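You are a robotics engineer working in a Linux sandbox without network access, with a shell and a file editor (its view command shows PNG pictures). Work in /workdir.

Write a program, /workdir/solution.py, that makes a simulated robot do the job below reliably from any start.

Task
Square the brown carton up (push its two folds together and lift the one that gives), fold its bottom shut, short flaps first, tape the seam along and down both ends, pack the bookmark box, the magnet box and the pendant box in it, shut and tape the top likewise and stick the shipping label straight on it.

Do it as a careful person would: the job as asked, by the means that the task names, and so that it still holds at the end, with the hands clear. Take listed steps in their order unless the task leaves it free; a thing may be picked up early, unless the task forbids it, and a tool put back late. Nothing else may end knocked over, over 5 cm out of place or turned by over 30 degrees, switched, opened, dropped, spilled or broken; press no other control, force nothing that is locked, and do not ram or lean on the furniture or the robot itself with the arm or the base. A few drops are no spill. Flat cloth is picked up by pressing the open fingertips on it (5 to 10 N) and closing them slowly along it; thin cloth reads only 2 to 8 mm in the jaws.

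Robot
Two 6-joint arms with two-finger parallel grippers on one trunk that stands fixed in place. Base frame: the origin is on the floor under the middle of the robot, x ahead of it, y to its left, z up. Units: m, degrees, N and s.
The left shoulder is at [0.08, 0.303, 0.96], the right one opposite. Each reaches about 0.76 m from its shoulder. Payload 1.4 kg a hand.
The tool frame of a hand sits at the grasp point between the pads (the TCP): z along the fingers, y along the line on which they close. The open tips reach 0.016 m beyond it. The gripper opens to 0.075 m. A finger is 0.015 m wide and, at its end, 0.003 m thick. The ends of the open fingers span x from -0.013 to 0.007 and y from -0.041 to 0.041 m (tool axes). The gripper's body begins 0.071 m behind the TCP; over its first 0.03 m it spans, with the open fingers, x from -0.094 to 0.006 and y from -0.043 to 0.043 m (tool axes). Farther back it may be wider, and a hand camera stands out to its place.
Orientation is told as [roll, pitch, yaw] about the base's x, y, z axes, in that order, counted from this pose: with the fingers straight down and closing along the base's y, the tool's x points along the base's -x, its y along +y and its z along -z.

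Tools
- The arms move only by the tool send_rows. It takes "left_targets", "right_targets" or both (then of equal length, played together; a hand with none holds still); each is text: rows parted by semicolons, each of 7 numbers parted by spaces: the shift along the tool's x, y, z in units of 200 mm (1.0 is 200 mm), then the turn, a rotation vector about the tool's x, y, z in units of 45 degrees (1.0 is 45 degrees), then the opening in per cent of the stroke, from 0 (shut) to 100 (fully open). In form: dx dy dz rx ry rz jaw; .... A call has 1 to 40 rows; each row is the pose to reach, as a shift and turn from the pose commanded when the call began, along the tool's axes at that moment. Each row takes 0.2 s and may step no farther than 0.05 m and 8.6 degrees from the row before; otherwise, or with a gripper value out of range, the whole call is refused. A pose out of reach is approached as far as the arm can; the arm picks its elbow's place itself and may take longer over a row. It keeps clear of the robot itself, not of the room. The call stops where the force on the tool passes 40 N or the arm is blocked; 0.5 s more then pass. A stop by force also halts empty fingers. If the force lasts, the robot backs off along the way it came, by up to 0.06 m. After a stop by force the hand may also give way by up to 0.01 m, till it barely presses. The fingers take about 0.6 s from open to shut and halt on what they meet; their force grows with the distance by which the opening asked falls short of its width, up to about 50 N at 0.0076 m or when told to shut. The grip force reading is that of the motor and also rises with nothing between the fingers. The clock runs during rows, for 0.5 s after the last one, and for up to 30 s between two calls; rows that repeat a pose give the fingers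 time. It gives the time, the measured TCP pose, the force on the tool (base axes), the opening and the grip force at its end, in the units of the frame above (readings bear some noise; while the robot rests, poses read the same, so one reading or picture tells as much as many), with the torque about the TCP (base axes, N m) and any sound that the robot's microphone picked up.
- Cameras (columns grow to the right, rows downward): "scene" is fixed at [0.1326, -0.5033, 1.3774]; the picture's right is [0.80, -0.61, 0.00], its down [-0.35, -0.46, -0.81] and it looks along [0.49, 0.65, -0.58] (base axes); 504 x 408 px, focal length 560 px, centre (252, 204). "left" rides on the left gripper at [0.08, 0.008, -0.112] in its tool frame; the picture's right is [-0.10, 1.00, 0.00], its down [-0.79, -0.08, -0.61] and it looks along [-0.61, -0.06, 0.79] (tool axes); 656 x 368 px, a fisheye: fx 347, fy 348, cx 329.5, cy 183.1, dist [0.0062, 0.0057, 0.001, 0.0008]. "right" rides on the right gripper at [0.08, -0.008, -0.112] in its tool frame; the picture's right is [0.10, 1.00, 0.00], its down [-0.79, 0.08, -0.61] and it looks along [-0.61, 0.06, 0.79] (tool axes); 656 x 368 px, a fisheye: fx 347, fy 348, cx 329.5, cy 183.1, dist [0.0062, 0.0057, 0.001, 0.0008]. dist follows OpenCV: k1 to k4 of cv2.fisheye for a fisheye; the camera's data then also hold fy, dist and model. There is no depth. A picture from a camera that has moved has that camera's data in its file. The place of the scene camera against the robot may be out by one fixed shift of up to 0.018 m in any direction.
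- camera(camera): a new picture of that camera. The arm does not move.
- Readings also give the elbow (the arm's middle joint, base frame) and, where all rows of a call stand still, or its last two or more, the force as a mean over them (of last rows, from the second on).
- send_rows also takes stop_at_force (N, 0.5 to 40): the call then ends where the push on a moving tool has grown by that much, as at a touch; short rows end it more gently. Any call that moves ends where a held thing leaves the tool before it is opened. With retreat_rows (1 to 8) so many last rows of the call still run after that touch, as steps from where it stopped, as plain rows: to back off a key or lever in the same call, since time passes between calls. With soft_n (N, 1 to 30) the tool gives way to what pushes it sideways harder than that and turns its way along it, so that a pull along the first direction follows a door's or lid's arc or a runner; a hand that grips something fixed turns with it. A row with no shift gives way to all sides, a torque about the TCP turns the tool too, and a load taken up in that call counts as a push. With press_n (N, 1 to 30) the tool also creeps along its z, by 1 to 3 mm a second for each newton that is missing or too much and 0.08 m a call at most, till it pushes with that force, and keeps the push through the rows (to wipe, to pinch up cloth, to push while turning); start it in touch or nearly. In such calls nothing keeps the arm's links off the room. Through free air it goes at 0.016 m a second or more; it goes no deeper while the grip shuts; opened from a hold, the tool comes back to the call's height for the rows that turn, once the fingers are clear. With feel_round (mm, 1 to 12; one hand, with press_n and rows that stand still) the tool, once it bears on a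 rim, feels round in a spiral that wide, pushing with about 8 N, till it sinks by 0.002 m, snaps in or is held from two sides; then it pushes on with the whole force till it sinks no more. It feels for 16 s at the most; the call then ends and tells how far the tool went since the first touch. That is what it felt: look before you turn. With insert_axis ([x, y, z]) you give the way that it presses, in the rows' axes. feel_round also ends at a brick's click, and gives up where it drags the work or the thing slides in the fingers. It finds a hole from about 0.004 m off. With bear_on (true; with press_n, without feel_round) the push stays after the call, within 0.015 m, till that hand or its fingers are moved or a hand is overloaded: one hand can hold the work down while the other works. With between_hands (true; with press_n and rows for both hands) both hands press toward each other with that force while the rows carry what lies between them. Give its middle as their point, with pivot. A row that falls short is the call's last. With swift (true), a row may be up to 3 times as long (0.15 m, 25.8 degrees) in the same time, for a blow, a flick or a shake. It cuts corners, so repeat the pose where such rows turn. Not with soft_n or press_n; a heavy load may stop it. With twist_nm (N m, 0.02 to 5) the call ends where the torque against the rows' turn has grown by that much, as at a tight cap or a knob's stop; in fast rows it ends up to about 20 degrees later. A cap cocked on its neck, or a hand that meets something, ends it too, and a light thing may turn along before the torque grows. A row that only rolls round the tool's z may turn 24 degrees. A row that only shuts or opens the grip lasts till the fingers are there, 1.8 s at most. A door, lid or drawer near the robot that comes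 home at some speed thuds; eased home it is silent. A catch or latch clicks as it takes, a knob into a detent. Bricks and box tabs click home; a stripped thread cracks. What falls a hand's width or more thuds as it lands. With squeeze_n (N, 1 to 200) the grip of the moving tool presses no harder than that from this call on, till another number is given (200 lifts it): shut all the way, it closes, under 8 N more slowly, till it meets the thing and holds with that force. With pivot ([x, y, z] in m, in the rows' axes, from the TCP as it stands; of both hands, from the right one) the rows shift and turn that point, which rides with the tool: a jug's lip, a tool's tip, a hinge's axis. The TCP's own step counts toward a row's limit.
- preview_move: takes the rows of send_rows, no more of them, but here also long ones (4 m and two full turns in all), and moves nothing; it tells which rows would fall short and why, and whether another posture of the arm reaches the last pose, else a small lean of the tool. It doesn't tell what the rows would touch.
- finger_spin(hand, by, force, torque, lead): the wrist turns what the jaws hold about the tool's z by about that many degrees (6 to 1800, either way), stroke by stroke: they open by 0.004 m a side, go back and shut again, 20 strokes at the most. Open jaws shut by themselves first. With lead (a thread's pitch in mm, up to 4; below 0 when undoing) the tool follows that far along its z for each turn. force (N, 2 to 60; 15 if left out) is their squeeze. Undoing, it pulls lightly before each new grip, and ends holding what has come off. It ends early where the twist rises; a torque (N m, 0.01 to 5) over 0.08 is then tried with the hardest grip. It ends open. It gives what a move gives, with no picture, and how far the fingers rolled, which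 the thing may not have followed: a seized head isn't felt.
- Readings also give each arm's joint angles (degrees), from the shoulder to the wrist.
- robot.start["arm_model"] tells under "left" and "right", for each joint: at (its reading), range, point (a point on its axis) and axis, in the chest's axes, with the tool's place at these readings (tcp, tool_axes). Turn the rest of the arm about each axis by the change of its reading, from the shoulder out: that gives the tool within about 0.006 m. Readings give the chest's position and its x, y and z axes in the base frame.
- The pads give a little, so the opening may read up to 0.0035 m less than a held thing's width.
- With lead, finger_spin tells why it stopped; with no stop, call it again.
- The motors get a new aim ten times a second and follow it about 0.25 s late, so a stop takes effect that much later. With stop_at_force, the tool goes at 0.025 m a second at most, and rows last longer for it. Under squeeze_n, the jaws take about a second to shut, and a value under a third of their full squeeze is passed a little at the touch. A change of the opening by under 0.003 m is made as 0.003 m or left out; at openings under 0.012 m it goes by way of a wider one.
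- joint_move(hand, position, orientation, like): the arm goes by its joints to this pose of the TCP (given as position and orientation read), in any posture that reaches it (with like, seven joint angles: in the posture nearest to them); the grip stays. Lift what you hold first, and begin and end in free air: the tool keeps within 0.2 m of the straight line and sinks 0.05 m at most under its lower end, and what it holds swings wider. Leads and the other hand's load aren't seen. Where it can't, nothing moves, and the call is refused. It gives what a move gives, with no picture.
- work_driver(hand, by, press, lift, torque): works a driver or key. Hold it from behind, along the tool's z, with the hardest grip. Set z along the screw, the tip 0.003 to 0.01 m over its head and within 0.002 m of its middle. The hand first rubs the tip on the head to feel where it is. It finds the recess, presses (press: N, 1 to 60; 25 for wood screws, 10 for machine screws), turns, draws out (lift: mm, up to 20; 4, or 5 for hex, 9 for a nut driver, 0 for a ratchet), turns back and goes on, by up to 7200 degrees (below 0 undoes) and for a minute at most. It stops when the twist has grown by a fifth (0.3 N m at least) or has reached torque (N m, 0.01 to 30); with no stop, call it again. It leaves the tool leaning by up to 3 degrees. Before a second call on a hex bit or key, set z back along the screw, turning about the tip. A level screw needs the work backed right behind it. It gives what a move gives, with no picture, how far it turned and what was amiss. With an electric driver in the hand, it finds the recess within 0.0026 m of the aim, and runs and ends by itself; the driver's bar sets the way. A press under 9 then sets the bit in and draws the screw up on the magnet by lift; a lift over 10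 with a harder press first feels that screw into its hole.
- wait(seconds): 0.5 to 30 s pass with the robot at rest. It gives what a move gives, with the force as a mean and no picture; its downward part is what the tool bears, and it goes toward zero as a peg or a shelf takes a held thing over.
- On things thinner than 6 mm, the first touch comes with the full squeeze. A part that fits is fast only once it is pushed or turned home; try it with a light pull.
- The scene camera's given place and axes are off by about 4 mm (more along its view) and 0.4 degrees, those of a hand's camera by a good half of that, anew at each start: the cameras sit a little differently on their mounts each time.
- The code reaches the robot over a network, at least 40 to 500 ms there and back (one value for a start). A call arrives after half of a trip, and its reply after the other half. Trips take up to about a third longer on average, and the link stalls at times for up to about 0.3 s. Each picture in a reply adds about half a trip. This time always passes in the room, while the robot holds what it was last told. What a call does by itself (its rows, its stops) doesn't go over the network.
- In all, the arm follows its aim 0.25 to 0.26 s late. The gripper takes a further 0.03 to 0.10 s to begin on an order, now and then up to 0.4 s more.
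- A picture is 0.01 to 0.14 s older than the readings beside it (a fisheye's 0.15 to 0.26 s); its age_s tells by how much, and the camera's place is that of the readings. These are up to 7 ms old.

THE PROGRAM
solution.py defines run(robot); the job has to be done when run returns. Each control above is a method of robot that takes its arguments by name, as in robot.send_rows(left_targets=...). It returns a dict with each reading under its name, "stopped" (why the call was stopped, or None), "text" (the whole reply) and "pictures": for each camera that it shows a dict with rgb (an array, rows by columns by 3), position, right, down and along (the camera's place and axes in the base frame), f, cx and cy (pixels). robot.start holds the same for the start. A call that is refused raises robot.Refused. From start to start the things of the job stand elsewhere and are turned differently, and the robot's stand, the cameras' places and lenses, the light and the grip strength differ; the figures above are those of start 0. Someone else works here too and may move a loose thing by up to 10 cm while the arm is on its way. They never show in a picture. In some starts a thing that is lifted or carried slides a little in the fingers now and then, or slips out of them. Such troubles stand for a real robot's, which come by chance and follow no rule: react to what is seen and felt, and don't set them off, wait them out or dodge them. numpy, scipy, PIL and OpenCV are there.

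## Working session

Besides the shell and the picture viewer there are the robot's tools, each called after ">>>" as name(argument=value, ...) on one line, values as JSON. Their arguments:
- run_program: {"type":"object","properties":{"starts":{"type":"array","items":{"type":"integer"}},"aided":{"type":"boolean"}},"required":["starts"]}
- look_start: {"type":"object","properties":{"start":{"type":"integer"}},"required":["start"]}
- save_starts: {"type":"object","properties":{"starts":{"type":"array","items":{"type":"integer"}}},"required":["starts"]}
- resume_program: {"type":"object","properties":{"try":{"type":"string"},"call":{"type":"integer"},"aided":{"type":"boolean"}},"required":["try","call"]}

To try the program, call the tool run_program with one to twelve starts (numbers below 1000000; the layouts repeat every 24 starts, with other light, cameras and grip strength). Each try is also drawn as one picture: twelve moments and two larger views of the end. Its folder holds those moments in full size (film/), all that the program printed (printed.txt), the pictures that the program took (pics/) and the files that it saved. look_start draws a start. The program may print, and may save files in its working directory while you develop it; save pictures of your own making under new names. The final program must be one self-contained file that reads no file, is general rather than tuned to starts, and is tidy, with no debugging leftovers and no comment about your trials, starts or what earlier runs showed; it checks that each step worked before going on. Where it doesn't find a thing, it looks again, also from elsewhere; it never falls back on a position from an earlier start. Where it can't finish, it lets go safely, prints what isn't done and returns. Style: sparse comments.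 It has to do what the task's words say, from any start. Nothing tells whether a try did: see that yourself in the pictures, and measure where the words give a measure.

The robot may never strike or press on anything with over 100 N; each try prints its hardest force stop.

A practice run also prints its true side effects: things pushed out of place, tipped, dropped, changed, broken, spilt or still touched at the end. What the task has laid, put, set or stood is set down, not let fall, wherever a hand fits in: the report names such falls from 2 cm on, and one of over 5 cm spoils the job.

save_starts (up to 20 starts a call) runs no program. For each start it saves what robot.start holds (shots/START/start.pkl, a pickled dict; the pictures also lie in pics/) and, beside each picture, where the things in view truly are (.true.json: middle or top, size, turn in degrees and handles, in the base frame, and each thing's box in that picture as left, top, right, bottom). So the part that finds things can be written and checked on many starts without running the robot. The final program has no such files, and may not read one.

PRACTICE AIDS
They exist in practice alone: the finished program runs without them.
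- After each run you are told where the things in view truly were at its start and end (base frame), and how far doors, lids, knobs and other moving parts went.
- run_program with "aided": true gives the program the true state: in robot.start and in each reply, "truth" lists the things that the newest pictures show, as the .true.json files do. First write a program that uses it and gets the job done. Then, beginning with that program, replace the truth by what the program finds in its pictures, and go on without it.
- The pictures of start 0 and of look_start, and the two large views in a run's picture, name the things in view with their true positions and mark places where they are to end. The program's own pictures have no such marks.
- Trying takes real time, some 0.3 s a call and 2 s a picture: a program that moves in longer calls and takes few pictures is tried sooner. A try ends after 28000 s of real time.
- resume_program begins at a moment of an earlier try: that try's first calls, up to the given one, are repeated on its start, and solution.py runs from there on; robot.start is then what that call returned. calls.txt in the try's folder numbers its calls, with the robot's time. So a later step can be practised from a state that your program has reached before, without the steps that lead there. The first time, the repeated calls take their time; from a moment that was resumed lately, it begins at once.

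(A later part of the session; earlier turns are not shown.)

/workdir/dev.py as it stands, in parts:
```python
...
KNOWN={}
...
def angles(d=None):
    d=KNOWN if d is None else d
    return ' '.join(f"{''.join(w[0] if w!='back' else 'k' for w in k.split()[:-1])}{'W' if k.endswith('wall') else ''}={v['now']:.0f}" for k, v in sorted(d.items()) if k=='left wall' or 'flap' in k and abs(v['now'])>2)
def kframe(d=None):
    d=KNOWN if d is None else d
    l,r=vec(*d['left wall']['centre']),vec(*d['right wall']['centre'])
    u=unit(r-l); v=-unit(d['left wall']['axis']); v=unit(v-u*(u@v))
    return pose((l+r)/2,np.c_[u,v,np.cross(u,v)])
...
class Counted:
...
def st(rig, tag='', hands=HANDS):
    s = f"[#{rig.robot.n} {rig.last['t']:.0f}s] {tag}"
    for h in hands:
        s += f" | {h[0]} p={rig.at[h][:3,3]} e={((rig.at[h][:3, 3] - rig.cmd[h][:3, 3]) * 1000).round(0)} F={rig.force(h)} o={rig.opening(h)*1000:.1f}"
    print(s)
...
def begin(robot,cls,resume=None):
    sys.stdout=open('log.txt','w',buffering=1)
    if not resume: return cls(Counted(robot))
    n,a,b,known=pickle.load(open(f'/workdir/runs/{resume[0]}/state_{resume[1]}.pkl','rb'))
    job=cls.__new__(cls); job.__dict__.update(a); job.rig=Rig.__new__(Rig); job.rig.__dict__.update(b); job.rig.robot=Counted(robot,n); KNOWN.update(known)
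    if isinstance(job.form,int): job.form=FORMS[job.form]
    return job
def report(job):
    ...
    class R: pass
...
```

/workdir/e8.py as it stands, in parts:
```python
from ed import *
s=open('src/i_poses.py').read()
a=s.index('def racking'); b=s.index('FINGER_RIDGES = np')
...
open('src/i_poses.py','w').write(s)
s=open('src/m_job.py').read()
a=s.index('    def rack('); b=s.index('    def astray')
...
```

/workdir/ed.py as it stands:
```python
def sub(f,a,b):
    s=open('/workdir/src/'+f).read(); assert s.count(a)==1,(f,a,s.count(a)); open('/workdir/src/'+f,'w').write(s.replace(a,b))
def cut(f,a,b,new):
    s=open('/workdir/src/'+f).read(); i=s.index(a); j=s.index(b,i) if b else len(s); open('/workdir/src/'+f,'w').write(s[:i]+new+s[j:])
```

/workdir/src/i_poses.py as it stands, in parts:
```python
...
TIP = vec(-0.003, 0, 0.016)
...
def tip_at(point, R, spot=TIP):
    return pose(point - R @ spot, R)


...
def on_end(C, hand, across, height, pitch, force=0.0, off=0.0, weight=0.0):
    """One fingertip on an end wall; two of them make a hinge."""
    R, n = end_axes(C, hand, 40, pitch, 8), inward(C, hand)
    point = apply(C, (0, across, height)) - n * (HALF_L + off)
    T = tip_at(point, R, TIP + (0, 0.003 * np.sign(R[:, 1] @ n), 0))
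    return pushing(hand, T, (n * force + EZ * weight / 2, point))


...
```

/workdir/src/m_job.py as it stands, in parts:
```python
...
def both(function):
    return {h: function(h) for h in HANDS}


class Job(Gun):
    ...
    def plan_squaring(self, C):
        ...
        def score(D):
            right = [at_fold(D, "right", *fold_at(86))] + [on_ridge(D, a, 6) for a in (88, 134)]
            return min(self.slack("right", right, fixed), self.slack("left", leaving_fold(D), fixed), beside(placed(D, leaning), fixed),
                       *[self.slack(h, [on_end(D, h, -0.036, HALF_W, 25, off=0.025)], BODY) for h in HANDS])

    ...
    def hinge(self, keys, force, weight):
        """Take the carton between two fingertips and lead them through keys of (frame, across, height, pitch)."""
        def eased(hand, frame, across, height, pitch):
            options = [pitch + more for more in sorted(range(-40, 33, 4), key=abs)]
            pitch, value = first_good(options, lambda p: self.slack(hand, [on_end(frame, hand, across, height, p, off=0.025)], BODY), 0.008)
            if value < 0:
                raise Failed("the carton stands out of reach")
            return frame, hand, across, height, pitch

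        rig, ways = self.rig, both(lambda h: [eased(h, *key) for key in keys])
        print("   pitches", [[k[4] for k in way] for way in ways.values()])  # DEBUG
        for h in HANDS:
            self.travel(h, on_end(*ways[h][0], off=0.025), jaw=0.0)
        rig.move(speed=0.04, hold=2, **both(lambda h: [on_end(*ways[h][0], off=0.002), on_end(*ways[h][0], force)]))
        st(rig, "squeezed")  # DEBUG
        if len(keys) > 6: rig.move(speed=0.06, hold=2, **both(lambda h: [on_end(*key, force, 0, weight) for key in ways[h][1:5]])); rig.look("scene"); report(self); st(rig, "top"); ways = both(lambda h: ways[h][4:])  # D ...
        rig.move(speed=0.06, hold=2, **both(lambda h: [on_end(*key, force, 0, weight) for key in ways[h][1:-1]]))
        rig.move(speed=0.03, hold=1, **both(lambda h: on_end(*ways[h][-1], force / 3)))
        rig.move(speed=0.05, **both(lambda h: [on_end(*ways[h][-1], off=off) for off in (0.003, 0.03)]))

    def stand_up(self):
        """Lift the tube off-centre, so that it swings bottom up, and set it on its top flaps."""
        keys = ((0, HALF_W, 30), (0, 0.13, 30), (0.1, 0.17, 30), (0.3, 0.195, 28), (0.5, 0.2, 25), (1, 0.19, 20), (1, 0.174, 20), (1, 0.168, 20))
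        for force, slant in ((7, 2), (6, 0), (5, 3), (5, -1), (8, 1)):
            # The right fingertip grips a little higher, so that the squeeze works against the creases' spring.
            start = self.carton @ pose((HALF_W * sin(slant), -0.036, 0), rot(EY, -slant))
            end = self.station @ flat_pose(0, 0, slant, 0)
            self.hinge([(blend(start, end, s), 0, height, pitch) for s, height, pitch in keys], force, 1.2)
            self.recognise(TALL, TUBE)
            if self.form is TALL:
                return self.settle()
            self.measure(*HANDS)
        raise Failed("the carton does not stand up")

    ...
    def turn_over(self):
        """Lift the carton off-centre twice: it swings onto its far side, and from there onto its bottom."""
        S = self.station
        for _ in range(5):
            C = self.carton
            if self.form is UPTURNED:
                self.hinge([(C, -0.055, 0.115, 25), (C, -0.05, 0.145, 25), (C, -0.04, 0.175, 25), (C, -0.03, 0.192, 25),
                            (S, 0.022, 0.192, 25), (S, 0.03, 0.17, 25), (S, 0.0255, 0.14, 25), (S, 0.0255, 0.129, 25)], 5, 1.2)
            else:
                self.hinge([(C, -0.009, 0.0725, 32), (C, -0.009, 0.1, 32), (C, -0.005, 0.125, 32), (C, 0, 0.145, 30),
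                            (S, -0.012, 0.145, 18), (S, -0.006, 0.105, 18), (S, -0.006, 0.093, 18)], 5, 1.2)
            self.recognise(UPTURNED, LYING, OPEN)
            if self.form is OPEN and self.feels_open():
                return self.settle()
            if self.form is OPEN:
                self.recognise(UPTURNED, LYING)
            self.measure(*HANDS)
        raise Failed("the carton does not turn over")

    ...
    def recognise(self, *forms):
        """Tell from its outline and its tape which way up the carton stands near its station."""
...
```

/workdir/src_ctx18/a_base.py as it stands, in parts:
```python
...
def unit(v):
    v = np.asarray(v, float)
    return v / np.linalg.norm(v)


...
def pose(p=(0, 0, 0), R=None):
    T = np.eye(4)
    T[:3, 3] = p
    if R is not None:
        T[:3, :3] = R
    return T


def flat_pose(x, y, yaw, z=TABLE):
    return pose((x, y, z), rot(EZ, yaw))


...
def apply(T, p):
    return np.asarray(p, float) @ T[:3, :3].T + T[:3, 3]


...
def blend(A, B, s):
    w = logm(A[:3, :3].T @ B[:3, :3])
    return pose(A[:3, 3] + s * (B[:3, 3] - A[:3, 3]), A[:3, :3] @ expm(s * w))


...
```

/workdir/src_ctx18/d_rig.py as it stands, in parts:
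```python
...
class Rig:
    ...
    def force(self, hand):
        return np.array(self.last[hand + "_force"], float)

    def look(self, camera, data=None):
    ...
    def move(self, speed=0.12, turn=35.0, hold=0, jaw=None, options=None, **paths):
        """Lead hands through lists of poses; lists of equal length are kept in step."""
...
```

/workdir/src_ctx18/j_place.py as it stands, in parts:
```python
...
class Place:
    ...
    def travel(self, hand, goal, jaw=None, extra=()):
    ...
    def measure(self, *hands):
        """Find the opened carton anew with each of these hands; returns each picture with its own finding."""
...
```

```bash
cd /workdir && cat >> dev.py <<'E'
def contacts(rig):
    s=''
    for h in HANDS:
        w=KNOWN[h+' wall']; c=vec(*w['centre']); e2=unit(vec(*w['pivot'])-c)*(1 if h=='left' else -1)
        v=unit(vec(*KNOWN[h+' top flap']['centre'])-KNOWN[h+' bottom flap']['centre']) if 0 else -unit(w['axis']); n=np.cross(v,e2)
        s+=' | '+h[0]+' '+' '.join(str(((apply(rig.at[h],(x,0.003*np.sign(rig.at[h][:3,1]@n)*-MIRROR[h],0.016))-c)@np.c_[n,v,e2]*1000).round(0)) for x in (0.007,-0.013))
    return s
E
cat > solution.py <<'E'
import sys; sys.path.insert(0,'/workdir')
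from dev import *
def run(robot):
  job=begin(robot,Job,('095_start58','2')); rig=job.rig
  for slant,F in ((1,4),(1,7),(2,4)):
    print('slant',slant,F)
    keys = ((0,0.1,30), (0, 0.13, 30),(0,0.15,30), (0, 0.17, 30),(0,0.18,30), (0, 0.195, 30),(0,0.2,25))
    start = job.carton @ pose((HALF_W*sin(slant), -0.036, 0), rot(EY, -slant))
    for h in HANDS: job.travel(h,on_end(start,h,0,HALF_W,30,off=0.025),jaw=0.0)
    def show(t):
        rig.look('left'); rig.look('right'); K=kframe(); print(t,angles(),'tilt %.0f'%math.degrees(math.acos(K[2,2])),contacts(rig),rig.force('left'),rig.force('right'))
    rig.move(speed=0.04, hold=2, **both(lambda h: [on_end(start,h,0,HALF_W,30, off=0.002), on_end(start,h,0,HALF_W,30, F)]))
    show('sq')
    for s,z,p in keys[:4 if (slant,F)!=(2,4) else 9]:
        rig.move(speed=0.06,hold=2,**both(lambda h:on_end(start,h,0,z,p,F,0,1.2))); show(str(z))
    if (slant,F)==(2,4): break
    rig.move(speed=0.06,hold=2,**both(lambda h:[on_end(start,h,a,z,30,F) for a,z in ((-0.02,0.15),(-0.02,0.1),(0,HALF_W+0.003))])); show('down')
    rig.move(speed=0.05, **both(lambda h: [on_end(start,h,0,HALF_W,30, off=off) for off in (0.003, 0.03)]))
    job.measure(*HANDS)
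E
```

```text
(no output)
```

>>> resume_program(try="095_start58", call=158, aided=true)

```text
start 58: the program ran to its end; ended at 332 s after 86 calls; force stops 0; side effects: none; picture: runs/098_start58/film.png
truly, at the start (base frame, m): brown carton middle [0.495, -0.102, 0.742], turned -81.0 degrees; bookmark box middle [0.375, 0.253, 0.751], turned 161.0 degrees; brown carton inside top [0.451, -0.109, 0.818], turned -81.0 degrees; magnet box middle [0.38, 0.098, 0.755], turned -7.0 degrees; pendant box middle [0.673, -0.086, 0.757], turned -177.0 degrees; shipping label middle [0.54, 0.227, 0.815], turned -113.0 degrees; label feeder middle [0.564, 0.217, 0.777], turned -113.0 degrees; brown carton left bottom flap middle [0.405, -0.081, 0.748], turned to 0.0 degrees (shut 90.0, open 0.0); brown carton left wall middle [0.489, -0.067, 0.748], turned to 2.0 degrees (shut 90.0, open 0.0); brown carton front bottom flap middle [0.407, -0.116, 0.742], turned to 0.0 degrees (shut 90.0, open 0.0); brown carton left top flap middle [0.573, -0.053, 0.748], turned to 0.0 degrees (shut 90.0, open 0.0); brown carton right bottom flap middle [0.442, -0.298, 0.744], turned to -0.0 degrees (shut 90.0, open 0.0); red tape gun middle [0.507, -0.419, 0.769], turned -7.0 degrees; brown carton back bottom flap middle [0.432, -0.264, 0.751], turned to 0.0 degrees (shut 90.0, open 0.0); brown carton front top flap middle [0.583, -0.087, 0.742], turned to 0.0 degrees (shut 90.0, open 0.0); brown carton back wall middle [0.52, -0.25, 0.751], turned to 178.0 degrees (shut 90.0, open 0.0)
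truly, at the end (base frame, m): brown carton middle [0.492, -0.064, 0.742], turned -76.0 degrees; bookmark box middle [0.375, 0.253, 0.751], turned 161.0 degrees; brown carton inside top [0.448, -0.075, 0.818], turned -76.0 degrees; magnet box middle [0.38, 0.098, 0.755], turned -7.0 degrees; pendant box middle [0.351, -0.337, 0.757], turned 91.0 degrees; shipping label middle [0.54, 0.227, 0.815], turned -113.0 degrees; brown carton back bottom flap middle [0.431, -0.188, 0.85], turned to 1.5 degrees (shut 90.0, open 0.0); brown carton back wall middle [0.517, -0.167, 0.851], turned to 135.2 degrees (shut 90.0, open 0.0); brown carton left bottom flap middle [0.395, -0.028, 0.798], turned to -0.1 degrees (shut 90.0, open 0.0); brown carton right bottom flap middle [0.449, -0.244, 0.795], turned to 0.0 degrees (shut 90.0, open 0.0); brown carton right wall middle [0.532, -0.223, 0.795], turned to 44.8 degrees (shut 90.0, open 0.0); brown carton left wall middle [0.477, -0.007, 0.798], turned to 44.8 degrees (shut 90.0, open 0.0); brown carton back top flap middle [0.604, -0.145, 0.851], turned to 0.1 degrees (shut 90.0, open 0.0); brown carton right top flap middle [0.614, -0.203, 0.795], turned to 0.0 degrees (shut 90.0, open 0.0); brown carton left top flap middle [0.56, 0.013, 0.798], turned to 0.0 degrees (shut 90.0, open 0.0); brown carton front bottom flap middle [0.405, -0.085, 0.742], turned to 0.8 degrees (shut 90.0, open 0.0)
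truly, parts that move: brown carton left bottom flap turns from 90 (shut) to 0 (open) degrees: 0 at the start, -0.1 to 0 on the way, -0.1 at the end; brown carton left wall turns from 90 (shut) to 0 (open) degrees: 2 at the start, 2 to 102.4 on the way, 44.8 at the end; brown carton front bottom flap turns from 90 (shut) to 0 (open) degrees: 0 at the start, 0 to 0.8 on the way, 0.8 at the end; brown carton left top flap turns from 90 (shut) to 0 (open) degrees: 0 at the start, 0 to 0 on the way, 0 at the end; brown carton right bottom flap turns from 90 (shut) to 0 (open) degrees: -0 at the start, -0 to -0 on the way, 0 at the end; brown carton back bottom flap turns from 90 (shut) to 0 (open) degrees: 0 at the start, 0 to 1.8 on the way, 1.5 at the end; brown carton front top flap turns from 90 (shut) to 0 (open) degrees: 0 at the start, 0 to 0.4 on the way, 0.3 at the end; brown carton back wall turns from 90 (shut) to 0 (open) degrees: 178 at the start, 77.6 to 178 on the way, 135.2 at the end
```

```bash
cd /workdir && sed 's/  */ /g; s/\. / /g; s/\.\]/]/g' runs/098_start58/log.txt | cut -c1-170
```

```text
slant 1 4
sq lW=91 tilt 0 | l [ -1 -36 -3] [ -3 -19 7] | r [ -5 -37 -4] [ -3 -20 6] [-2 5.2 1.2] [-1.3 -3 -0.1]
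0.1 lW=92 tilt 3 | l [ -1 -35 5] [ -3 -18 15] | r [ -6 -36 17] [ -4 -19 27] [-0.7 3.1 -2.1] [ 0.2 -2.3 -1.1]
0.13 lW=101 tilt 11 | l [ -2 -35 4] [ -5 -18 14] | r [ -6 -36 47] [ -4 -19 57] [ 1.3 0.7 -1.2] [ 0.4 -2.3 -1.5]
0.15 lW=102 tilt 13 | l [ -2 -35 18] [ -5 -18 28] | r [ -6 -36 67] [ -4 -19 77] [-1 1.3 -1.4] [-0.3 -2 -1.6]
0.17 lW=92 tilt 0 | l [ -0 -29 93] [ -3 -12 104] | r [-17 -37 89] [-15 -20 99] [ 0.8 0.6 -1.1] [-0.6 0 -0.4]
down lW=31 tilt 2 | l [-29 -40 24] [-39 -23 27] | r [-44 -44 13] [-51 -26 20] [-2.3 0.6 0.2] [-3.2 1.7 1.5]
 fit left [-62.5 18.6 -3.2 61.3 -0.9] 0.74
 fit left [-62.5 18.6 -3.2 61.3 -0.9] 0.74
 fit right [ -8.9 -10.5 5.7 41.2 -2.5] 0.78
 fit left [ 3.1 -12.3 3.7 42.8 -0.6] 0.90
 fit right [-6.5 2.8 -1 40.8 -3.4] 0.79
slant 1 7
sq lW=29 tilt 1 | l [-59 -37 -25] [-70 -20 -23] | r [-72 -39 -45] [-80 -21 -39] [-1.5 0.5 -0.1] [ 1.2 -0.3 -0.3]
0.1 lW=38 tilt 1 | l [-68 -37 1] [-78 -20 4] | r [-84 -38 -23] [-90 -20 -16] [ 1 0.2 -2.1] [ 0.4 -0.5 -1.7]
0.13 lW=46 tilt 1 | l [-78 -39 36] [-88 -22 41] | r [-98 -39 10] [-104 -21 18] [ 0.1 -0.8 -0.8] [ 0.3 -0.5 -0.9]
0.15 lW=46 tilt 1 | l [-92 -39 49] [-102 -22 54] | r [-114 -38 24] [-119 -21 32] [-0.7 -0.5 -1.5] [-0.3 1 -0.4]
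0.17 lW=46 tilt 1 | l [-107 -40 63] [-116 -23 68] | r [-127 -39 37] [-133 -21 45] [ 0.1 -0.5 -1.9] [ 0.5 -0.1 -0.7]
down lW=32 tilt 1 | l [-59 -40 -19] [-70 -23 -17] | r [-76 -42 -39] [-83 -24 -32] [-1.6 0.4 0.9] [-1.7 0.1 0.7]
 fit left [ 2.5 -2.6 5.3 62.8 0.3] 0.93
 fit right [-1 -3 -1.1 44.9 1.9] 0.89
slant 2 4
sq lW=29 tilt 1 | l [-53 -42 -29] [-64 -25 -28] | r [-66 -39 -34] [-74 -21 -28] [-0.9 1.9 0.8] [-1.1 0.4 0.3]
0.1 lW=38 tilt 1 | l [-63 -40 -4] [-74 -23 -1] | r [-76 -38 -14] [-83 -21 -7] [-0.4 0.4 -2.9] [ 0.3 -0.8 -0.8]
0.13 lW=45 tilt 1 | l [-75 -41 27] [-85 -24 32] | r [-90 -39 16] [-97 -21 23] [ 0.2 -0.4 -1.6] [-0.2 -0.1 -0.3]
0.15 lW=45 tilt 1 | l [-90 -41 41] [-100 -25 46] | r [-106 -39 29] [-112 -21 37] [-1.3 -0.6 -0.6] [ 0.5 -0.2 -1.5]
0.17 lW=45 tilt 1 | l [-105 -42 55] [-115 -25 59] | r [-120 -39 42] [-126 -21 50] [ 0.4 0.7 -0.4] [ 1.2 0.8 -1.8]
0.18 lW=45 tilt 1 | l [-113 -41 61] [-123 -24 66] | r [-127 -38 49] [-134 -21 57] [ 0.1 -0.8 -1.6] [ 0.2 -0.1 -1.1]
0.195 lW=45 tilt 1 | l [-124 -42 71] [-134 -25 75] | r [-139 -39 59] [-145 -21 67] [-0.5 0.3 -1.4] [ 0.1 -1.1 -1.1]
0.2 lW=45 tilt 1 | l [-129 -41 76] [-138 -23 79] | r [-147 -38 65] [-152 -20 72] [-2.6 1.4 -0.6] [-3.2 0 -0.4]
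```

```bash
cd /workdir && cat > lift.py <<'E'
from dev import *
def lift(robot,run,slant,F,steps=9):
    job=begin(robot,Job,(run,'2')); rig=job.rig
    keys = ((0,0.088,30),(0,0.1,30), (0, 0.13, 30),(0,0.15,30), (0, 0.17, 30),(0,0.18,30), (0, 0.195, 30),(0,0.2,25),(0,0.19,20),(0,0.174,20))
    start = job.carton @ pose((HALF_W*sin(slant), -0.036, 0), rot(EY, -slant))
    for h in HANDS: job.travel(h,on_end(start,h,0,HALF_W,30,off=0.025),jaw=0.0)
    def show(t):
        rig.look('left'); rig.look('right'); K=kframe(); print(t,angles(),'tilt %.0f'%math.degrees(math.acos(K[2,2])),contacts(rig),rig.force('left'),rig.force('right'))
    rig.move(speed=0.04, hold=2, **both(lambda h: [on_end(start,h,0,HALF_W,30, off=0.002), on_end(start,h,0,HALF_W,30, F)]))
    show('sq')
    for s,z,p in keys:
        rig.move(speed=0.06,hold=1,**both(lambda h:on_end(start,h,0,z,p,F,0,1.2))); show(str(z))
E
cat > solution.py <<'E'
import sys; sys.path.insert(0,'/workdir')
from lift import *
def run(robot): lift(robot,'095_start58',1,7)
E
```

```text
(no output)
```

>>> resume_program(try="095_start58", call=158, aided=true)

```text
start 58: the program ran to its end; ended at 273 s after 35 calls; force stops 0; side effects: order back is still touched; order left is still touched; order left bottom is still touched; order back bottom is still touched; picture: runs/099_start58/film.png
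truly, at the start (base frame, m): brown carton middle [0.495, -0.102, 0.742], turned -81.0 degrees; bookmark box middle [0.375, 0.253, 0.751], turned 161.0 degrees; brown carton inside top [0.451, -0.109, 0.818], turned -81.0 degrees; magnet box middle [0.38, 0.098, 0.755], turned -7.0 degrees; pendant box middle [0.673, -0.086, 0.757], turned -177.0 degrees; shipping label middle [0.54, 0.227, 0.815], turned -113.0 degrees; label feeder middle [0.564, 0.217, 0.777], turned -113.0 degrees; brown carton left bottom flap middle [0.405, -0.081, 0.748], turned to 0.0 degrees (shut 90.0, open 0.0); brown carton left wall middle [0.489, -0.067, 0.748], turned to 2.0 degrees (shut 90.0, open 0.0); brown carton front bottom flap middle [0.407, -0.116, 0.742], turned to 0.0 degrees (shut 90.0, open 0.0); brown carton left top flap middle [0.573, -0.053, 0.748], turned to 0.0 degrees (shut 90.0, open 0.0); brown carton right bottom flap middle [0.442, -0.298, 0.744], turned to -0.0 degrees (shut 90.0, open 0.0); red tape gun middle [0.507, -0.419, 0.769], turned -7.0 degrees; brown carton back bottom flap middle [0.432, -0.264, 0.751], turned to 0.0 degrees (shut 90.0, open 0.0); brown carton front top flap middle [0.583, -0.087, 0.742], turned to 0.0 degrees (shut 90.0, open 0.0); brown carton back wall middle [0.52, -0.25, 0.751], turned to 178.0 degrees (shut 90.0, open 0.0)
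truly, at the end (base frame, m): brown carton middle [0.49, -0.169, 0.789], turned -82.0 degrees; bookmark box middle [0.375, 0.253, 0.751], turned 161.0 degrees; magnet box middle [0.38, 0.098, 0.755], turned -7.0 degrees; pendant box middle [0.351, -0.337, 0.757], turned 91.0 degrees; shipping label middle [0.54, 0.227, 0.815], turned -113.0 degrees; brown carton left bottom flap middle [0.404, -0.059, 0.903], turned to 0.0 degrees (shut 90.0, open 0.0); brown carton left wall middle [0.486, -0.044, 0.886], turned to 114.5 degrees (shut 90.0, open 0.0); brown carton right bottom flap middle [0.434, -0.275, 0.856], turned to 0.0 degrees (shut 90.0, open 0.0); brown carton right wall middle [0.516, -0.26, 0.839], turned to 114.5 degrees (shut 90.0, open 0.0); brown carton back bottom flap middle [0.427, -0.15, 0.954], turned to 0.0 degrees (shut 90.0, open 0.0); brown carton back wall middle [0.513, -0.135, 0.937], turned to 65.5 degrees (shut 90.0, open 0.0); brown carton left top flap middle [0.568, -0.029, 0.87], turned to -0.0 degrees (shut 90.0, open 0.0); brown carton front bottom flap middle [0.404, -0.185, 0.806], turned to 0.0 degrees (shut 90.0, open 0.0); brown carton right top flap middle [0.598, -0.245, 0.823], turned to 0.0 degrees (shut 90.0, open 0.0); brown carton back top flap middle [0.599, -0.119, 0.919], turned to 0.0 degrees (shut 90.0, open 0.0); red tape gun middle [0.446, -0.503, 0.769], turned 39.0 degrees
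truly, parts that move: brown carton left bottom flap turns from 90 (shut) to 0 (open) degrees: 0 at the start, 0 to 0 on the way, 0 at the end; brown carton left wall turns from 90 (shut) to 0 (open) degrees: 2 at the start, 2 to 116.5 on the way, 114.5 at the end; brown carton front bottom flap turns from 90 (shut) to 0 (open) degrees: 0 at the start, 0 to 0 on the way, 0 at the end; brown carton left top flap turns from 90 (shut) to 0 (open) degrees: 0 at the start, 0 to 0 on the way, -0 at the end; brown carton right bottom flap turns from 90 (shut) to 0 (open) degrees: -0 at the start, -0 to -0 on the way, 0 at the end; brown carton back bottom flap turns from 90 (shut) to 0 (open) degrees: 0 at the start, 0 to 0 on the way, 0 at the end; brown carton front top flap turns from 90 (shut) to 0 (open) degrees: 0 at the start, 0 to 0.1 on the way, 0.1 at the end; brown carton back wall turns from 90 (shut) to 0 (open) degrees: 178 at the start, 63.5 to 178 on the way, 65.5 at the end
```

```bash
cd /workdir && sed 's/  */ /g; s/\. / /g; s/\.\]/]/g' runs/099_start58/log.txt | cut -c1-170; sed -i 's/,1,7)/,1,11)/' solution.py
```

```text
sq lW=91 tilt 0 | l [ 1 -35 -3] [ -2 -18 8] | r [ -6 -37 -3] [ -4 -20 7] [-2.3 8 0.4] [-0.4 -5.8 0.5]
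0.088 lW=92 tilt 2 | l [ 1 -36 -1] [ -2 -18 9] | r [ -6 -36 7] [ -4 -19 17] [-1.3 6.4 -2.2] [ 0 -6 -0.7]
0.1 lW=100 tilt 5 | l [ 0 -36 -1] [ -2 -19 9] | r [ -7 -36 18] [ -4 -19 28] [-0.7 4.4 -2.2] [ 1 -3.9 -0.5]
0.13 lW=114 tilt 15 | l [ -1 -36 -3] [ -3 -19 8] | r [ -7 -36 53] [ -4 -19 62] [ 2.2 1.7 -1 ] [ 0.4 -2.1 0.1]
0.15 lW=116 tilt 20 | l [ -3 -36 2] [ -5 -19 12] | r [ -6 -38 73] [ -3 -20 82] [ 0 1.1 -0.7] [ 1.3 -3.6 -0.1]
0.17 lW=115 tilt 15 | l [ -3 -40 28] [ -3 -24 41] | r [-13 -47 77] [ -8 -31 88] [-0.3 1.3 -1.3] [ 0.9 -1.3 -2 ]
0.18 lW=115 tilt 17 | l [ -2 -40 29] [ -2 -25 42] | r [-12 -48 77] [ -7 -33 89] [ 2.6 1.2 -0.5] [ 0.2 -2.8 -0.2]
0.195 lW=115 tilt 22 | l [ -2 -38 28] [ -2 -25 44] | r [-14 -48 77] [ -8 -35 91] [-0.1 1.7 -0.9] [-0.8 -2.8 -1.3]
0.2 lW=115 tilt 25 | l [ -3 -38 29] [ -2 -25 44] | r [-13 -50 78] [ -7 -36 91] [-2.4 3.5 -1.1] [-2.8 -1.4 -0.5]
0.19 lW=114 tilt 21 | l [ -3 -40 30] [ -3 -24 42] | r [-13 -49 77] [ -8 -34 89] [-2.5 3.3 -0.8] [-2 -1.1 -1.3]
0.174 lW=114 tilt 17 | l [ -3 -40 29] [ -3 -23 40] | r [-13 -50 78] [ -8 -33 87] [0 0.7 0.8] [-0.6 -2.1 1.1]
```

>>> resume_program(try="095_start58", call=158, aided=true)

```text
start 58: the program ran to its end; ended at 273 s after 35 calls; force stops 0; side effects: order left is still touched; order left bottom is still touched; order right bottom is still touched; picture: runs/100_start58/film.png
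truly, at the start (base frame, m): brown carton middle [0.495, -0.102, 0.742], turned -81.0 degrees; bookmark box middle [0.375, 0.253, 0.751], turned 161.0 degrees; brown carton inside top [0.451, -0.109, 0.818], turned -81.0 degrees; magnet box middle [0.38, 0.098, 0.755], turned -7.0 degrees; pendant box middle [0.673, -0.086, 0.757], turned -177.0 degrees; shipping label middle [0.54, 0.227, 0.815], turned -113.0 degrees; label feeder middle [0.564, 0.217, 0.777], turned -113.0 degrees; brown carton left bottom flap middle [0.405, -0.081, 0.748], turned to 0.0 degrees (shut 90.0, open 0.0); brown carton left wall middle [0.489, -0.067, 0.748], turned to 2.0 degrees (shut 90.0, open 0.0); brown carton front bottom flap middle [0.407, -0.116, 0.742], turned to 0.0 degrees (shut 90.0, open 0.0); brown carton left top flap middle [0.573, -0.053, 0.748], turned to 0.0 degrees (shut 90.0, open 0.0); brown carton right bottom flap middle [0.442, -0.298, 0.744], turned to -0.0 degrees (shut 90.0, open 0.0); red tape gun middle [0.507, -0.419, 0.769], turned -7.0 degrees; brown carton back bottom flap middle [0.432, -0.264, 0.751], turned to 0.0 degrees (shut 90.0, open 0.0); brown carton front top flap middle [0.583, -0.087, 0.742], turned to 0.0 degrees (shut 90.0, open 0.0); brown carton back wall middle [0.52, -0.25, 0.751], turned to 178.0 degrees (shut 90.0, open 0.0)
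truly, at the end (base frame, m): brown carton middle [0.38, -0.149, 0.869], turned -82.0 degrees; bookmark box middle [0.375, 0.253, 0.751], turned 161.0 degrees; brown carton inside top [0.457, -0.139, 0.912], turned -82.0 degrees; magnet box middle [0.38, 0.098, 0.755], turned -7.0 degrees; pendant box middle [0.351, -0.337, 0.757], turned 91.0 degrees; shipping label middle [0.54, 0.227, 0.815], turned -113.0 degrees; brown carton right bottom flap middle [0.473, -0.256, 0.953], turned to 0.6 degrees (shut 90.0, open 0.0); brown carton left bottom flap middle [0.444, -0.034, 0.953], turned to 0.0 degrees (shut 90.0, open 0.0); brown carton left wall middle [0.442, -0.035, 0.868], turned to 84.9 degrees (shut 90.0, open 0.0); brown carton right wall middle [0.472, -0.256, 0.868], turned to 84.9 degrees (shut 90.0, open 0.0); brown carton front bottom flap middle [0.382, -0.149, 0.958], turned to 0.0 degrees (shut 90.0, open 0.0); brown carton back bottom flap middle [0.535, -0.142, 0.955], turned to 0.0 degrees (shut 90.0, open 0.0); brown carton left top flap middle [0.441, -0.035, 0.783], turned to -0.0 degrees (shut 90.0, open 0.0); brown carton right top flap middle [0.47, -0.256, 0.783], turned to 0.0 degrees (shut 90.0, open 0.0); brown carton back wall middle [0.534, -0.142, 0.867], turned to 95.1 degrees (shut 90.0, open 0.0); brown carton front top flap middle [0.379, -0.149, 0.78], turned to 0.4 degrees (shut 90.0, open 0.0)
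truly, parts that move: brown carton left bottom flap turns from 90 (shut) to 0 (open) degrees: 0 at the start, 0 to 0 on the way, 0 at the end; brown carton left wall turns from 90 (shut) to 0 (open) degrees: 2 at the start, 2 to 92.5 on the way, 84.9 at the end; brown carton front bottom flap turns from 90 (shut) to 0 (open) degrees: 0 at the start, 0 to 0 on the way, 0 at the end; brown carton left top flap turns from 90 (shut) to 0 (open) degrees: 0 at the start, 0 to 0 on the way, -0 at the end; brown carton right bottom flap turns from 90 (shut) to 0 (open) degrees: -0 at the start, -0 to 0.6 on the way, 0.6 at the end; brown carton back bottom flap turns from 90 (shut) to 0 (open) degrees: 0 at the start, 0 to 0 on the way, 0 at the end; brown carton front top flap turns from 90 (shut) to 0 (open) degrees: 0 at the start, 0 to 0.4 on the way, 0.4 at the end; brown carton back wall turns from 90 (shut) to 0 (open) degrees: 178 at the start, 87.5 to 178 on the way, 95.1 at the end
```

```bash
cd /workdir && sed 's/  */ /g; s/\. / /g; s/\.\]/]/g' runs/100_start58/log.txt | cut -c1-170
```

```text
sq lW=91 tilt 0 | l [ 2 -36 -2] [ -0 -19 9] | r [ -8 -38 -3] [ -6 -21 7] [-0.6 10.3 1.9] [ 0 -9.8 0.8]
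0.088 lW=90 tilt 2 | l [ 1 -36 0] [ -1 -19 11] | r [ -8 -38 -2] [ -6 -21 9] [-0.9 9.3 -1.8] [ 0.6 -10 -1.3]
0.1 lW=90 tilt 7 | l [ 1 -36 0] [ -1 -20 12] | r [ -8 -38 -1] [ -6 -22 11] [-1.5 8.7 -2.2] [ 1.5 -8.6 0.2]
0.13 lW=90 tilt 18 | l [ 1 -37 2] [ -2 -24 17] | r [ -8 -39 1] [ -6 -26 16] [-1.6 9.5 -1.2] [ 1.8 -8.9 -0.6]
0.15 lW=90 tilt 27 | l [ 1 -38 3] [ -2 -27 19] | r [ -8 -39 2] [ -6 -28 19] [-1.9 9.2 -1.7] [ 1.1 -9.6 -0.9]
0.17 lW=89 tilt 38 | l [ -0 -39 4] [ -3 -31 22] | r [ -7 -40 5] [ -6 -32 23] [-1.4 9.7 -1.2] [ 3 -9.9 -0.2]
0.18 lW=89 tilt 45 | l [ 1 -40 5] [ -3 -35 24] | r [ -8 -41 6] [ -6 -35 25] [-0.2 9.7 -1.1] [ 1.9 -9.2 -0.6]
0.195 lW=89 tilt 108 | l [ -0 -47 6] [ -4 -62 19] | r [ -8 -53 8] [ -7 -68 21] [-1.6 8.4 -1.3] [ 1.1 -8.9 -2.1]
0.2 lW=86 tilt 89 | l [ -1 -46 8] [ -5 -55 25] | r [ -9 -48 8] [-10 -56 27] [-3.9 9.3 -0.7] [-1.3 -7.9 -1 ]
0.19 lW=85 tilt 94 | l [ -0 -48 8] [ -5 -57 26] | r [ -9 -49 8] [ -9 -58 26] [-4.8 10.7 -0.8] [-2.1 -7.2 -1.4]
0.174 lW=85 tilt 91 | l [ -1 -47 9] [ -6 -55 26] | r [ -8 -49 8] [ -8 -56 27] [-1.6 7.6 0.8] [-0.2 -8.4 -0.1]
```

```bash
cd /workdir && sed -i 's/F,steps=9)/F,across=-0.036)/; s/sin(slant), -0.036, 0)/sin(slant), across, 0)/' lift.py && sed -i 's/,1,11)/,1,5,-0.026)/' solution.py
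```

```text
(no output)
```

>>> resume_program(try="095_start58", call=158, aided=true)

```text
start 58: the program ran to its end; ended at 273 s after 35 calls; force stops 0; side effects: order right is still touched; order left is still touched; picture: runs/101_start58/film.png
truly, at the start (base frame, m): brown carton middle [0.495, -0.102, 0.742], turned -81.0 degrees; bookmark box middle [0.375, 0.253, 0.751], turned 161.0 degrees; brown carton inside top [0.451, -0.109, 0.818], turned -81.0 degrees; magnet box middle [0.38, 0.098, 0.755], turned -7.0 degrees; pendant box middle [0.673, -0.086, 0.757], turned -177.0 degrees; shipping label middle [0.54, 0.227, 0.815], turned -113.0 degrees; label feeder middle [0.564, 0.217, 0.777], turned -113.0 degrees; brown carton left bottom flap middle [0.405, -0.081, 0.748], turned to 0.0 degrees (shut 90.0, open 0.0); brown carton left wall middle [0.489, -0.067, 0.748], turned to 2.0 degrees (shut 90.0, open 0.0); brown carton front bottom flap middle [0.407, -0.116, 0.742], turned to 0.0 degrees (shut 90.0, open 0.0); brown carton left top flap middle [0.573, -0.053, 0.748], turned to 0.0 degrees (shut 90.0, open 0.0); brown carton right bottom flap middle [0.442, -0.298, 0.744], turned to -0.0 degrees (shut 90.0, open 0.0); red tape gun middle [0.507, -0.419, 0.769], turned -7.0 degrees; brown carton back bottom flap middle [0.432, -0.264, 0.751], turned to 0.0 degrees (shut 90.0, open 0.0); brown carton front top flap middle [0.583, -0.087, 0.742], turned to 0.0 degrees (shut 90.0, open 0.0); brown carton back wall middle [0.52, -0.25, 0.751], turned to 178.0 degrees (shut 90.0, open 0.0)
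truly, at the end (base frame, m): brown carton middle [0.388, -0.155, 0.885], turned -82.0 degrees; bookmark box middle [0.375, 0.253, 0.751], turned 161.0 degrees; brown carton inside top [0.468, -0.144, 0.922], turned -82.0 degrees; magnet box middle [0.38, 0.098, 0.755], turned -7.0 degrees; pendant box middle [0.351, -0.337, 0.757], turned 91.0 degrees; shipping label middle [0.54, 0.227, 0.815], turned -113.0 degrees; brown carton right bottom flap middle [0.487, -0.255, 0.962], turned to 0.0 degrees (shut 90.0, open 0.0); brown carton left bottom flap middle [0.457, -0.033, 0.963], turned to 0.0 degrees (shut 90.0, open 0.0); brown carton left wall middle [0.448, -0.034, 0.878], turned to 89.8 degrees (shut 90.0, open 0.0); brown carton right wall middle [0.479, -0.256, 0.878], turned to 89.8 degrees (shut 90.0, open 0.0); brown carton left top flap middle [0.44, -0.035, 0.793], turned to -0.0 degrees (shut 90.0, open 0.0); brown carton right top flap middle [0.471, -0.257, 0.793], turned to 0.0 degrees (shut 90.0, open 0.0); brown carton front bottom flap middle [0.396, -0.154, 0.974], turned to 0.0 degrees (shut 90.0, open 0.0); brown carton back bottom flap middle [0.548, -0.133, 0.959], turned to 0.0 degrees (shut 90.0, open 0.0); brown carton back wall middle [0.539, -0.135, 0.87], turned to 90.2 degrees (shut 90.0, open 0.0); brown carton front top flap middle [0.379, -0.156, 0.797], turned to 0.2 degrees (shut 90.0, open 0.0)
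truly, parts that move: brown carton left bottom flap turns from 90 (shut) to 0 (open) degrees: 0 at the start, 0 to 0 on the way, 0 at the end; brown carton left wall turns from 90 (shut) to 0 (open) degrees: 2 at the start, 2 to 92.5 on the way, 89.8 at the end; brown carton front bottom flap turns from 90 (shut) to 0 (open) degrees: 0 at the start, 0 to 0 on the way, 0 at the end; brown carton left top flap turns from 90 (shut) to 0 (open) degrees: 0 at the start, 0 to 0 on the way, -0 at the end; brown carton right bottom flap turns from 90 (shut) to 0 (open) degrees: -0 at the start, -0 to -0 on the way, 0 at the end; brown carton back bottom flap turns from 90 (shut) to 0 (open) degrees: 0 at the start, 0 to 0 on the way, 0 at the end; brown carton front top flap turns from 90 (shut) to 0 (open) degrees: 0 at the start, 0 to 0.2 on the way, 0.2 at the end; brown carton back wall turns from 90 (shut) to 0 (open) degrees: 178 at the start, 87.5 to 178 on the way, 90.2 at the end
```

```bash
cd /workdir && sed 's/  */ /g; s/\. / /g; s/\.\]/]/g' runs/101_start58/log.txt | cut -c1-170
```

```text
sq lW=91 tilt 0 | l [ -0 -25 -2] [-3 -8 8] | r [ -6 -27 -4] [ -4 -10 6] [-1.8 6 0.9] [ 1.2 -5.1 0.8]
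0.088 lW=91 tilt 2 | l [ -0 -24 -1] [-3 -8 10] | r [ -5 -26 -3] [ -3 -10 8] [-1 4.7 -1.8] [ 0.3 -5.1 -1.5]
0.1 lW=90 tilt 7 | l [ 0 -25 -0] [-2 -9 12] | r [ -5 -27 -2] [ -3 -11 11] [ 0 4.3 -1.5] [-0.2 -3.6 -1.8]
0.13 lW=90 tilt 19 | l [ -0 -26 2] [ -3 -13 17] | r [ -5 -27 0] [ -3 -14 16] [ 0.3 3.6 -0.3] [ 0.6 -4.2 -1.8]
0.15 lW=90 tilt 29 | l [ -1 -26 3] [ -4 -16 20] | r [ -6 -28 2] [ -4 -18 19] [-1.8 3.8 -1.7] [ 0.8 -3.8 -1.7]
0.17 lW=90 tilt 42 | l [ -1 -27 4] [ -4 -21 23] | r [ -6 -29 5] [ -5 -23 24] [-1.5 5 -1.2] [-0.1 -4.6 -1.1]
0.18 lW=90 tilt 52 | l [ -1 -29 6] [ -4 -26 25] | r [ -6 -30 7] [ -4 -28 27] [-1 2.8 -1.6] [ 1.3 -3.8 -2 ]
0.195 lW=90 tilt 77 | l [ -1 -32 8] [ -4 -38 27] | r [ -5 -36 9] [ -4 -41 28] [-0.8 3.3 -1.1] [-1.4 -3.1 -1.4]
0.2 lW=90 tilt 95 | l [ -2 -35 8] [ -5 -45 25] | r [ -6 -39 10] [ -5 -49 27] [0.5 4.4 0.7] [-2.7 -2.6 -0.7]
0.19 lW=90 tilt 96 | l [ -2 -36 9] [ -5 -45 26] | r [ -6 -40 11] [ -4 -49 29] [-2.4 5.7 -0.8] [-2.4 -3.3 -0.6]
0.174 lW=90 tilt 96 | l [ -2 -35 9] [ -5 -44 27] | r [ -6 -39 10] [ -5 -48 28] [ 0 2.2 -0.1] [ 0.7 -3.5 0.1]
```

```bash
cd /workdir; grep -n "^TUBE\|^TALL\|^UPTURNED\|^OPEN\|^SHUT\|^LYING\|^AJAR\|^TAILS\|^HALF_" -A1 src/*.py | cut -c1-220; sed -n '/^class Form/,/^$/p' src/g_things.py; for f in runs/09[45]_start*/log.txt; do awk '/^-- 6 /,/^== 6 /' $f | grep -B1 " top " | grep carton | sed 's/  */ /g; s/kb=.*//' | cut -c1-170 | sed "s|^|$(echo $f | cut -c6-16) |"; done
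```

```text
src/g_things.py:6:HALF_L, HALF_W = 0.1135, 0.0785
src/g_things.py-7-FOLD_A, FOLD_B, FLAP_END = -0.11, 0.26, 0.126
--
src/g_things.py:247:TUBE = Form(FLAP_END, 2 * HALF_W, 1, (-0.05, 0.05), limp=True)
src/g_things.py:248:TALL = Form(HALF_W, 2 * FLAP_END, 2, (0.076, 0.177), limp=True)
src/g_things.py:249:UPTURNED, LYING = Form(HALF_W, 0.179, 2, (0.076, 0.177)), Form(0.0895, 2 * HALF_W, 1, (-0.013, 0.09))
src/g_things.py:250:OPEN, SHUT = Form(HALF_W, 0.179, 2, (0, 0.103)), Form(HALF_W, 0.106, 2, (0, 0.106))
src/g_things.py:251:AJAR = {UPTURNED: Form(HALF_W, 0.179, 2, (0.076, 0.17), 0.046), SHUT: Form(HALF_W, 0.106, 2, (0, 0.097), 0.046)}
src/g_things.py-252-
--
src/g_things.py:254:TAILS = {UPTURNED: ((0, 0.169), (0, 0.141), EY), LYING: ((0.08, HALF_W), (0.052, HALF_W), EZ),
src/g_things.py-255-         OPEN: ((0, 0.01), (0, 0.038), EY), SHUT: ((0, 0.096), (0, 0.068), EY)}
class Form:
    """A state of the opened carton: its outline, its tube's axis and where its walls lie on that."""

094_start54  carton true-in-frame [ 2. 12. 122.] yaw 0.4 z-axis [-0.3 0.03 -0.95] 
094_start54  carton true-in-frame [ -1. -27. 86.] yaw -1.7 z-axis [-0.93 0.03 0.37] 
094_start57  carton true-in-frame [ -5. 54. 132.] yaw 3.8 z-axis [ 0.27 0.07 -0.96] 
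094_start57  carton true-in-frame [-14. -9. 89.] yaw -0.2 z-axis [-0.96 -0.07 0.27] 
094_start62  carton true-in-frame [-23. 33. 124.] yaw 4.0 z-axis [-0.26 0.02 -0.96] 
094_start62  carton true-in-frame [-19. -19. 90.] yaw 0.7 z-axis [-0.88 -0.02 0.47] 
094_start63  carton true-in-frame [ 12. 30. 125.] yaw 1.2 z-axis [ 0.02 0.04 -1. ] 
094_start63  carton true-in-frame [ 4. -25. 90.] yaw -3.5 z-axis [-0.96 0.02 0.27] 
094_start64  carton true-in-frame [ 8. 42. 121.] yaw 0.6 z-axis [-0.08 0.05 -1. ] 
094_start64  carton true-in-frame [ 7. -21. 87.] yaw -4.4 z-axis [-0.96 0.02 0.27] 
094_start65  carton true-in-frame [-11. 20. 121.] yaw 4.8 z-axis [-0.28 0.02 -0.96] 
094_start65  carton true-in-frame [ -4. -19. 90.] yaw -0.8 z-axis [-0.96 -0.02 0.27] 
094_start66  carton true-in-frame [ -9. 62. 133.] yaw 2.3 z-axis [ 0.26 -0.01 -0.97] 
094_start66  carton true-in-frame [-3. 15. 93.] yaw -0.9 z-axis [-0.96 0.01 -0.27] 
094_start71  carton true-in-frame [ -7. 24. 123.] yaw 0.8 z-axis [-0.44 0.02 -0.9 ] 
095_start55  carton true-in-frame [-14. 45. 123.] yaw 1.3 z-axis [-0.02 0.04 -1. ] 
095_start55  carton true-in-frame [ -2. -22. 85.] yaw 2.1 z-axis [-0.95 -0.01 0.31] 
095_start71  carton true-in-frame [ -7. -133. 75.] yaw 1.9 z-axis [ 0.26 -0. -0.97] 
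095_start71  carton true-in-frame [ 1. 64. 79.] yaw -0.9 z-axis [ 0.1 0.03 -0.99] 
095_start71  carton true-in-frame [ 44. 104. 89.] yaw -28.6 z-axis [-0.94 0.03 0.35] 
```

```bash
cd /workdir && python3 - <<'E'
from ed import *
sub('i_poses.py','"""One fingertip on an end wall; two of them make a hinge."""','"""A corner of the fingertips on an end wall; two of them make a hinge. The flaps are too slippery for that."""')
sub('i_poses.py','T = tip_at(point, R, TIP + (0, 0.003 * np.sign(R[:, 1] @ n), 0))','T = tip_at(point, R, (0.007, 0.003 * np.sign(R[:, 1] @ n), 0.016))')
cut('m_job.py','        keys = ((0, HALF_W, 30), (0, 0.13, 30)','            self.hinge([(blend(start, end, s)','''        keys = ((0, HALF_W, 30), (0, 0.125, 30), (0.15, 0.16, 30), (0.4, 0.175, 28), (0.8, 0.19, 25), (1, 0.18, 20), (1, 0.161, 20), (1, 0.153, 20))
        for force, across in ((6, -0.032), (8, -0.026), (7, -0.03), (10, -0.026)):
            # The right fingertip grips a little higher, so that the squeeze works against the creases' spring.
            start, end = self.carton @ pose((0.0014, across, 0), rot(EY, -1)), self.station @ flat_pose(0, 0, 1, 0)
''')
sub('m_job.py','on_end(D, h, -0.036, HALF_W, 25, off=0.025)','on_end(D, h, -0.034, HALF_W, 25, off=0.025)')
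cut('m_job.py','                self.hinge([(C, -0.055, 0.115, 25)','            self.recognise(UPTURNED, LYING, OPEN)','''                self.hinge([(C, -0.052, 0.115, 25), (C, -0.047, 0.145, 25), (C, -0.037, 0.17, 25), (C, -0.027, 0.186, 25),
                            (S, 0.022, 0.186, 25), (S, 0.0255, 0.165, 25), (S, 0.0255, 0.134, 25), (S, 0.0255, 0.124, 25)], 6, 1.2)
            else:
                self.hinge([(C, 0.004, 0.076, 32), (C, 0.004, 0.1, 32), (C, 0.008, 0.115, 32), (C, 0.012, 0.132, 30),
                            (S, 0, 0.132, 18), (S, 0, 0.092, 18), (S, 0, 0.08, 18)], 6, 1.2)
''')
cut('m_job.py','        if len(keys) > 6: rig.move','        rig.move(speed=0.03, hold=1, **both(lambda h: on_end(*ways[h][-1]','''        for part in (slice(1, -3), slice(-3, -1)):
            rig.move(speed=0.06, hold=2, **both(lambda h: [on_end(*key, force, 0, weight) for key in ways[h][part]]))
            if len(keys) > 6 and part.start == 1: rig.look("scene"); report(self); st(rig, "top")  # DEBUG
''')
E
sed -n '/def hinge/,/def rack/p' src/m_job.py; ./go.sh 095 5 6 71
```

```text
    def hinge(self, keys, force, weight):
        """Take the carton between two fingertips and lead them through keys of (frame, across, height, pitch)."""
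        def eased(hand, frame, across, height, pitch):
            options = [pitch + more for more in sorted(range(-40, 33, 4), key=abs)]
            pitch, value = first_good(options, lambda p: self.slack(hand, [on_end(frame, hand, across, height, p, off=0.025)], BODY), 0.008)
            if value < 0:
                raise Failed("the carton stands out of reach")
            return frame, hand, across, height, pitch

        rig, ways = self.rig, both(lambda h: [eased(h, *key) for key in keys])
        print("   pitches", [[k[4] for k in way] for way in ways.values()])  # DEBUG
        for h in HANDS:
            self.travel(h, on_end(*ways[h][0], off=0.025), jaw=0.0)
        rig.move(speed=0.04, hold=2, **both(lambda h: [on_end(*ways[h][0], off=0.002), on_end(*ways[h][0], force)]))
        st(rig, "squeezed")  # DEBUG
        for part in (slice(1, -3), slice(-3, -1)):
            rig.move(speed=0.06, hold=2, **both(lambda h: [on_end(*key, force, 0, weight) for key in ways[h][part]]))
            if len(keys) > 6 and part.start == 1: rig.look("scene"); report(self); st(rig, "top")  # DEBUG
        rig.move(speed=0.03, hold=1, **both(lambda h: on_end(*ways[h][-1], force / 3)))
        rig.move(speed=0.05, **both(lambda h: [on_end(*ways[h][-1], off=off) for off in (0.003, 0.03)]))

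    def stand_up(self):
        """Lift the tube off-centre, so that it swings bottom up, and set it on its top flaps."""
        keys = ((0, HALF_W, 30), (0, 0.125, 30), (0.15, 0.16, 30), (0.4, 0.175, 28), (0.8, 0.19, 25), (1, 0.18, 20), (1, 0.161, 20), (1, 0.153, 20))
        for force, across in ((6, -0.032), (8, -0.026), (7, -0.03), (10, -0.026)):
            # The right fingertip grips a little higher, so that the squeeze works against the creases' spring.
            start, end = self.carton @ pose((0.0014, across, 0), rot(EY, -1)), self.station @ flat_pose(0, 0, 1, 0)
            self.hinge([(blend(start, end, s), 0, height, pitch) for s, height, pitch in keys], force, 1.2)
            self.recognise(TALL, TUBE)
            if self.form is TALL:
                return self.settle()
            self.measure(*HANDS)
        raise Failed("the carton does not stand up")

    def rack(self):
095_start71 call 386
```

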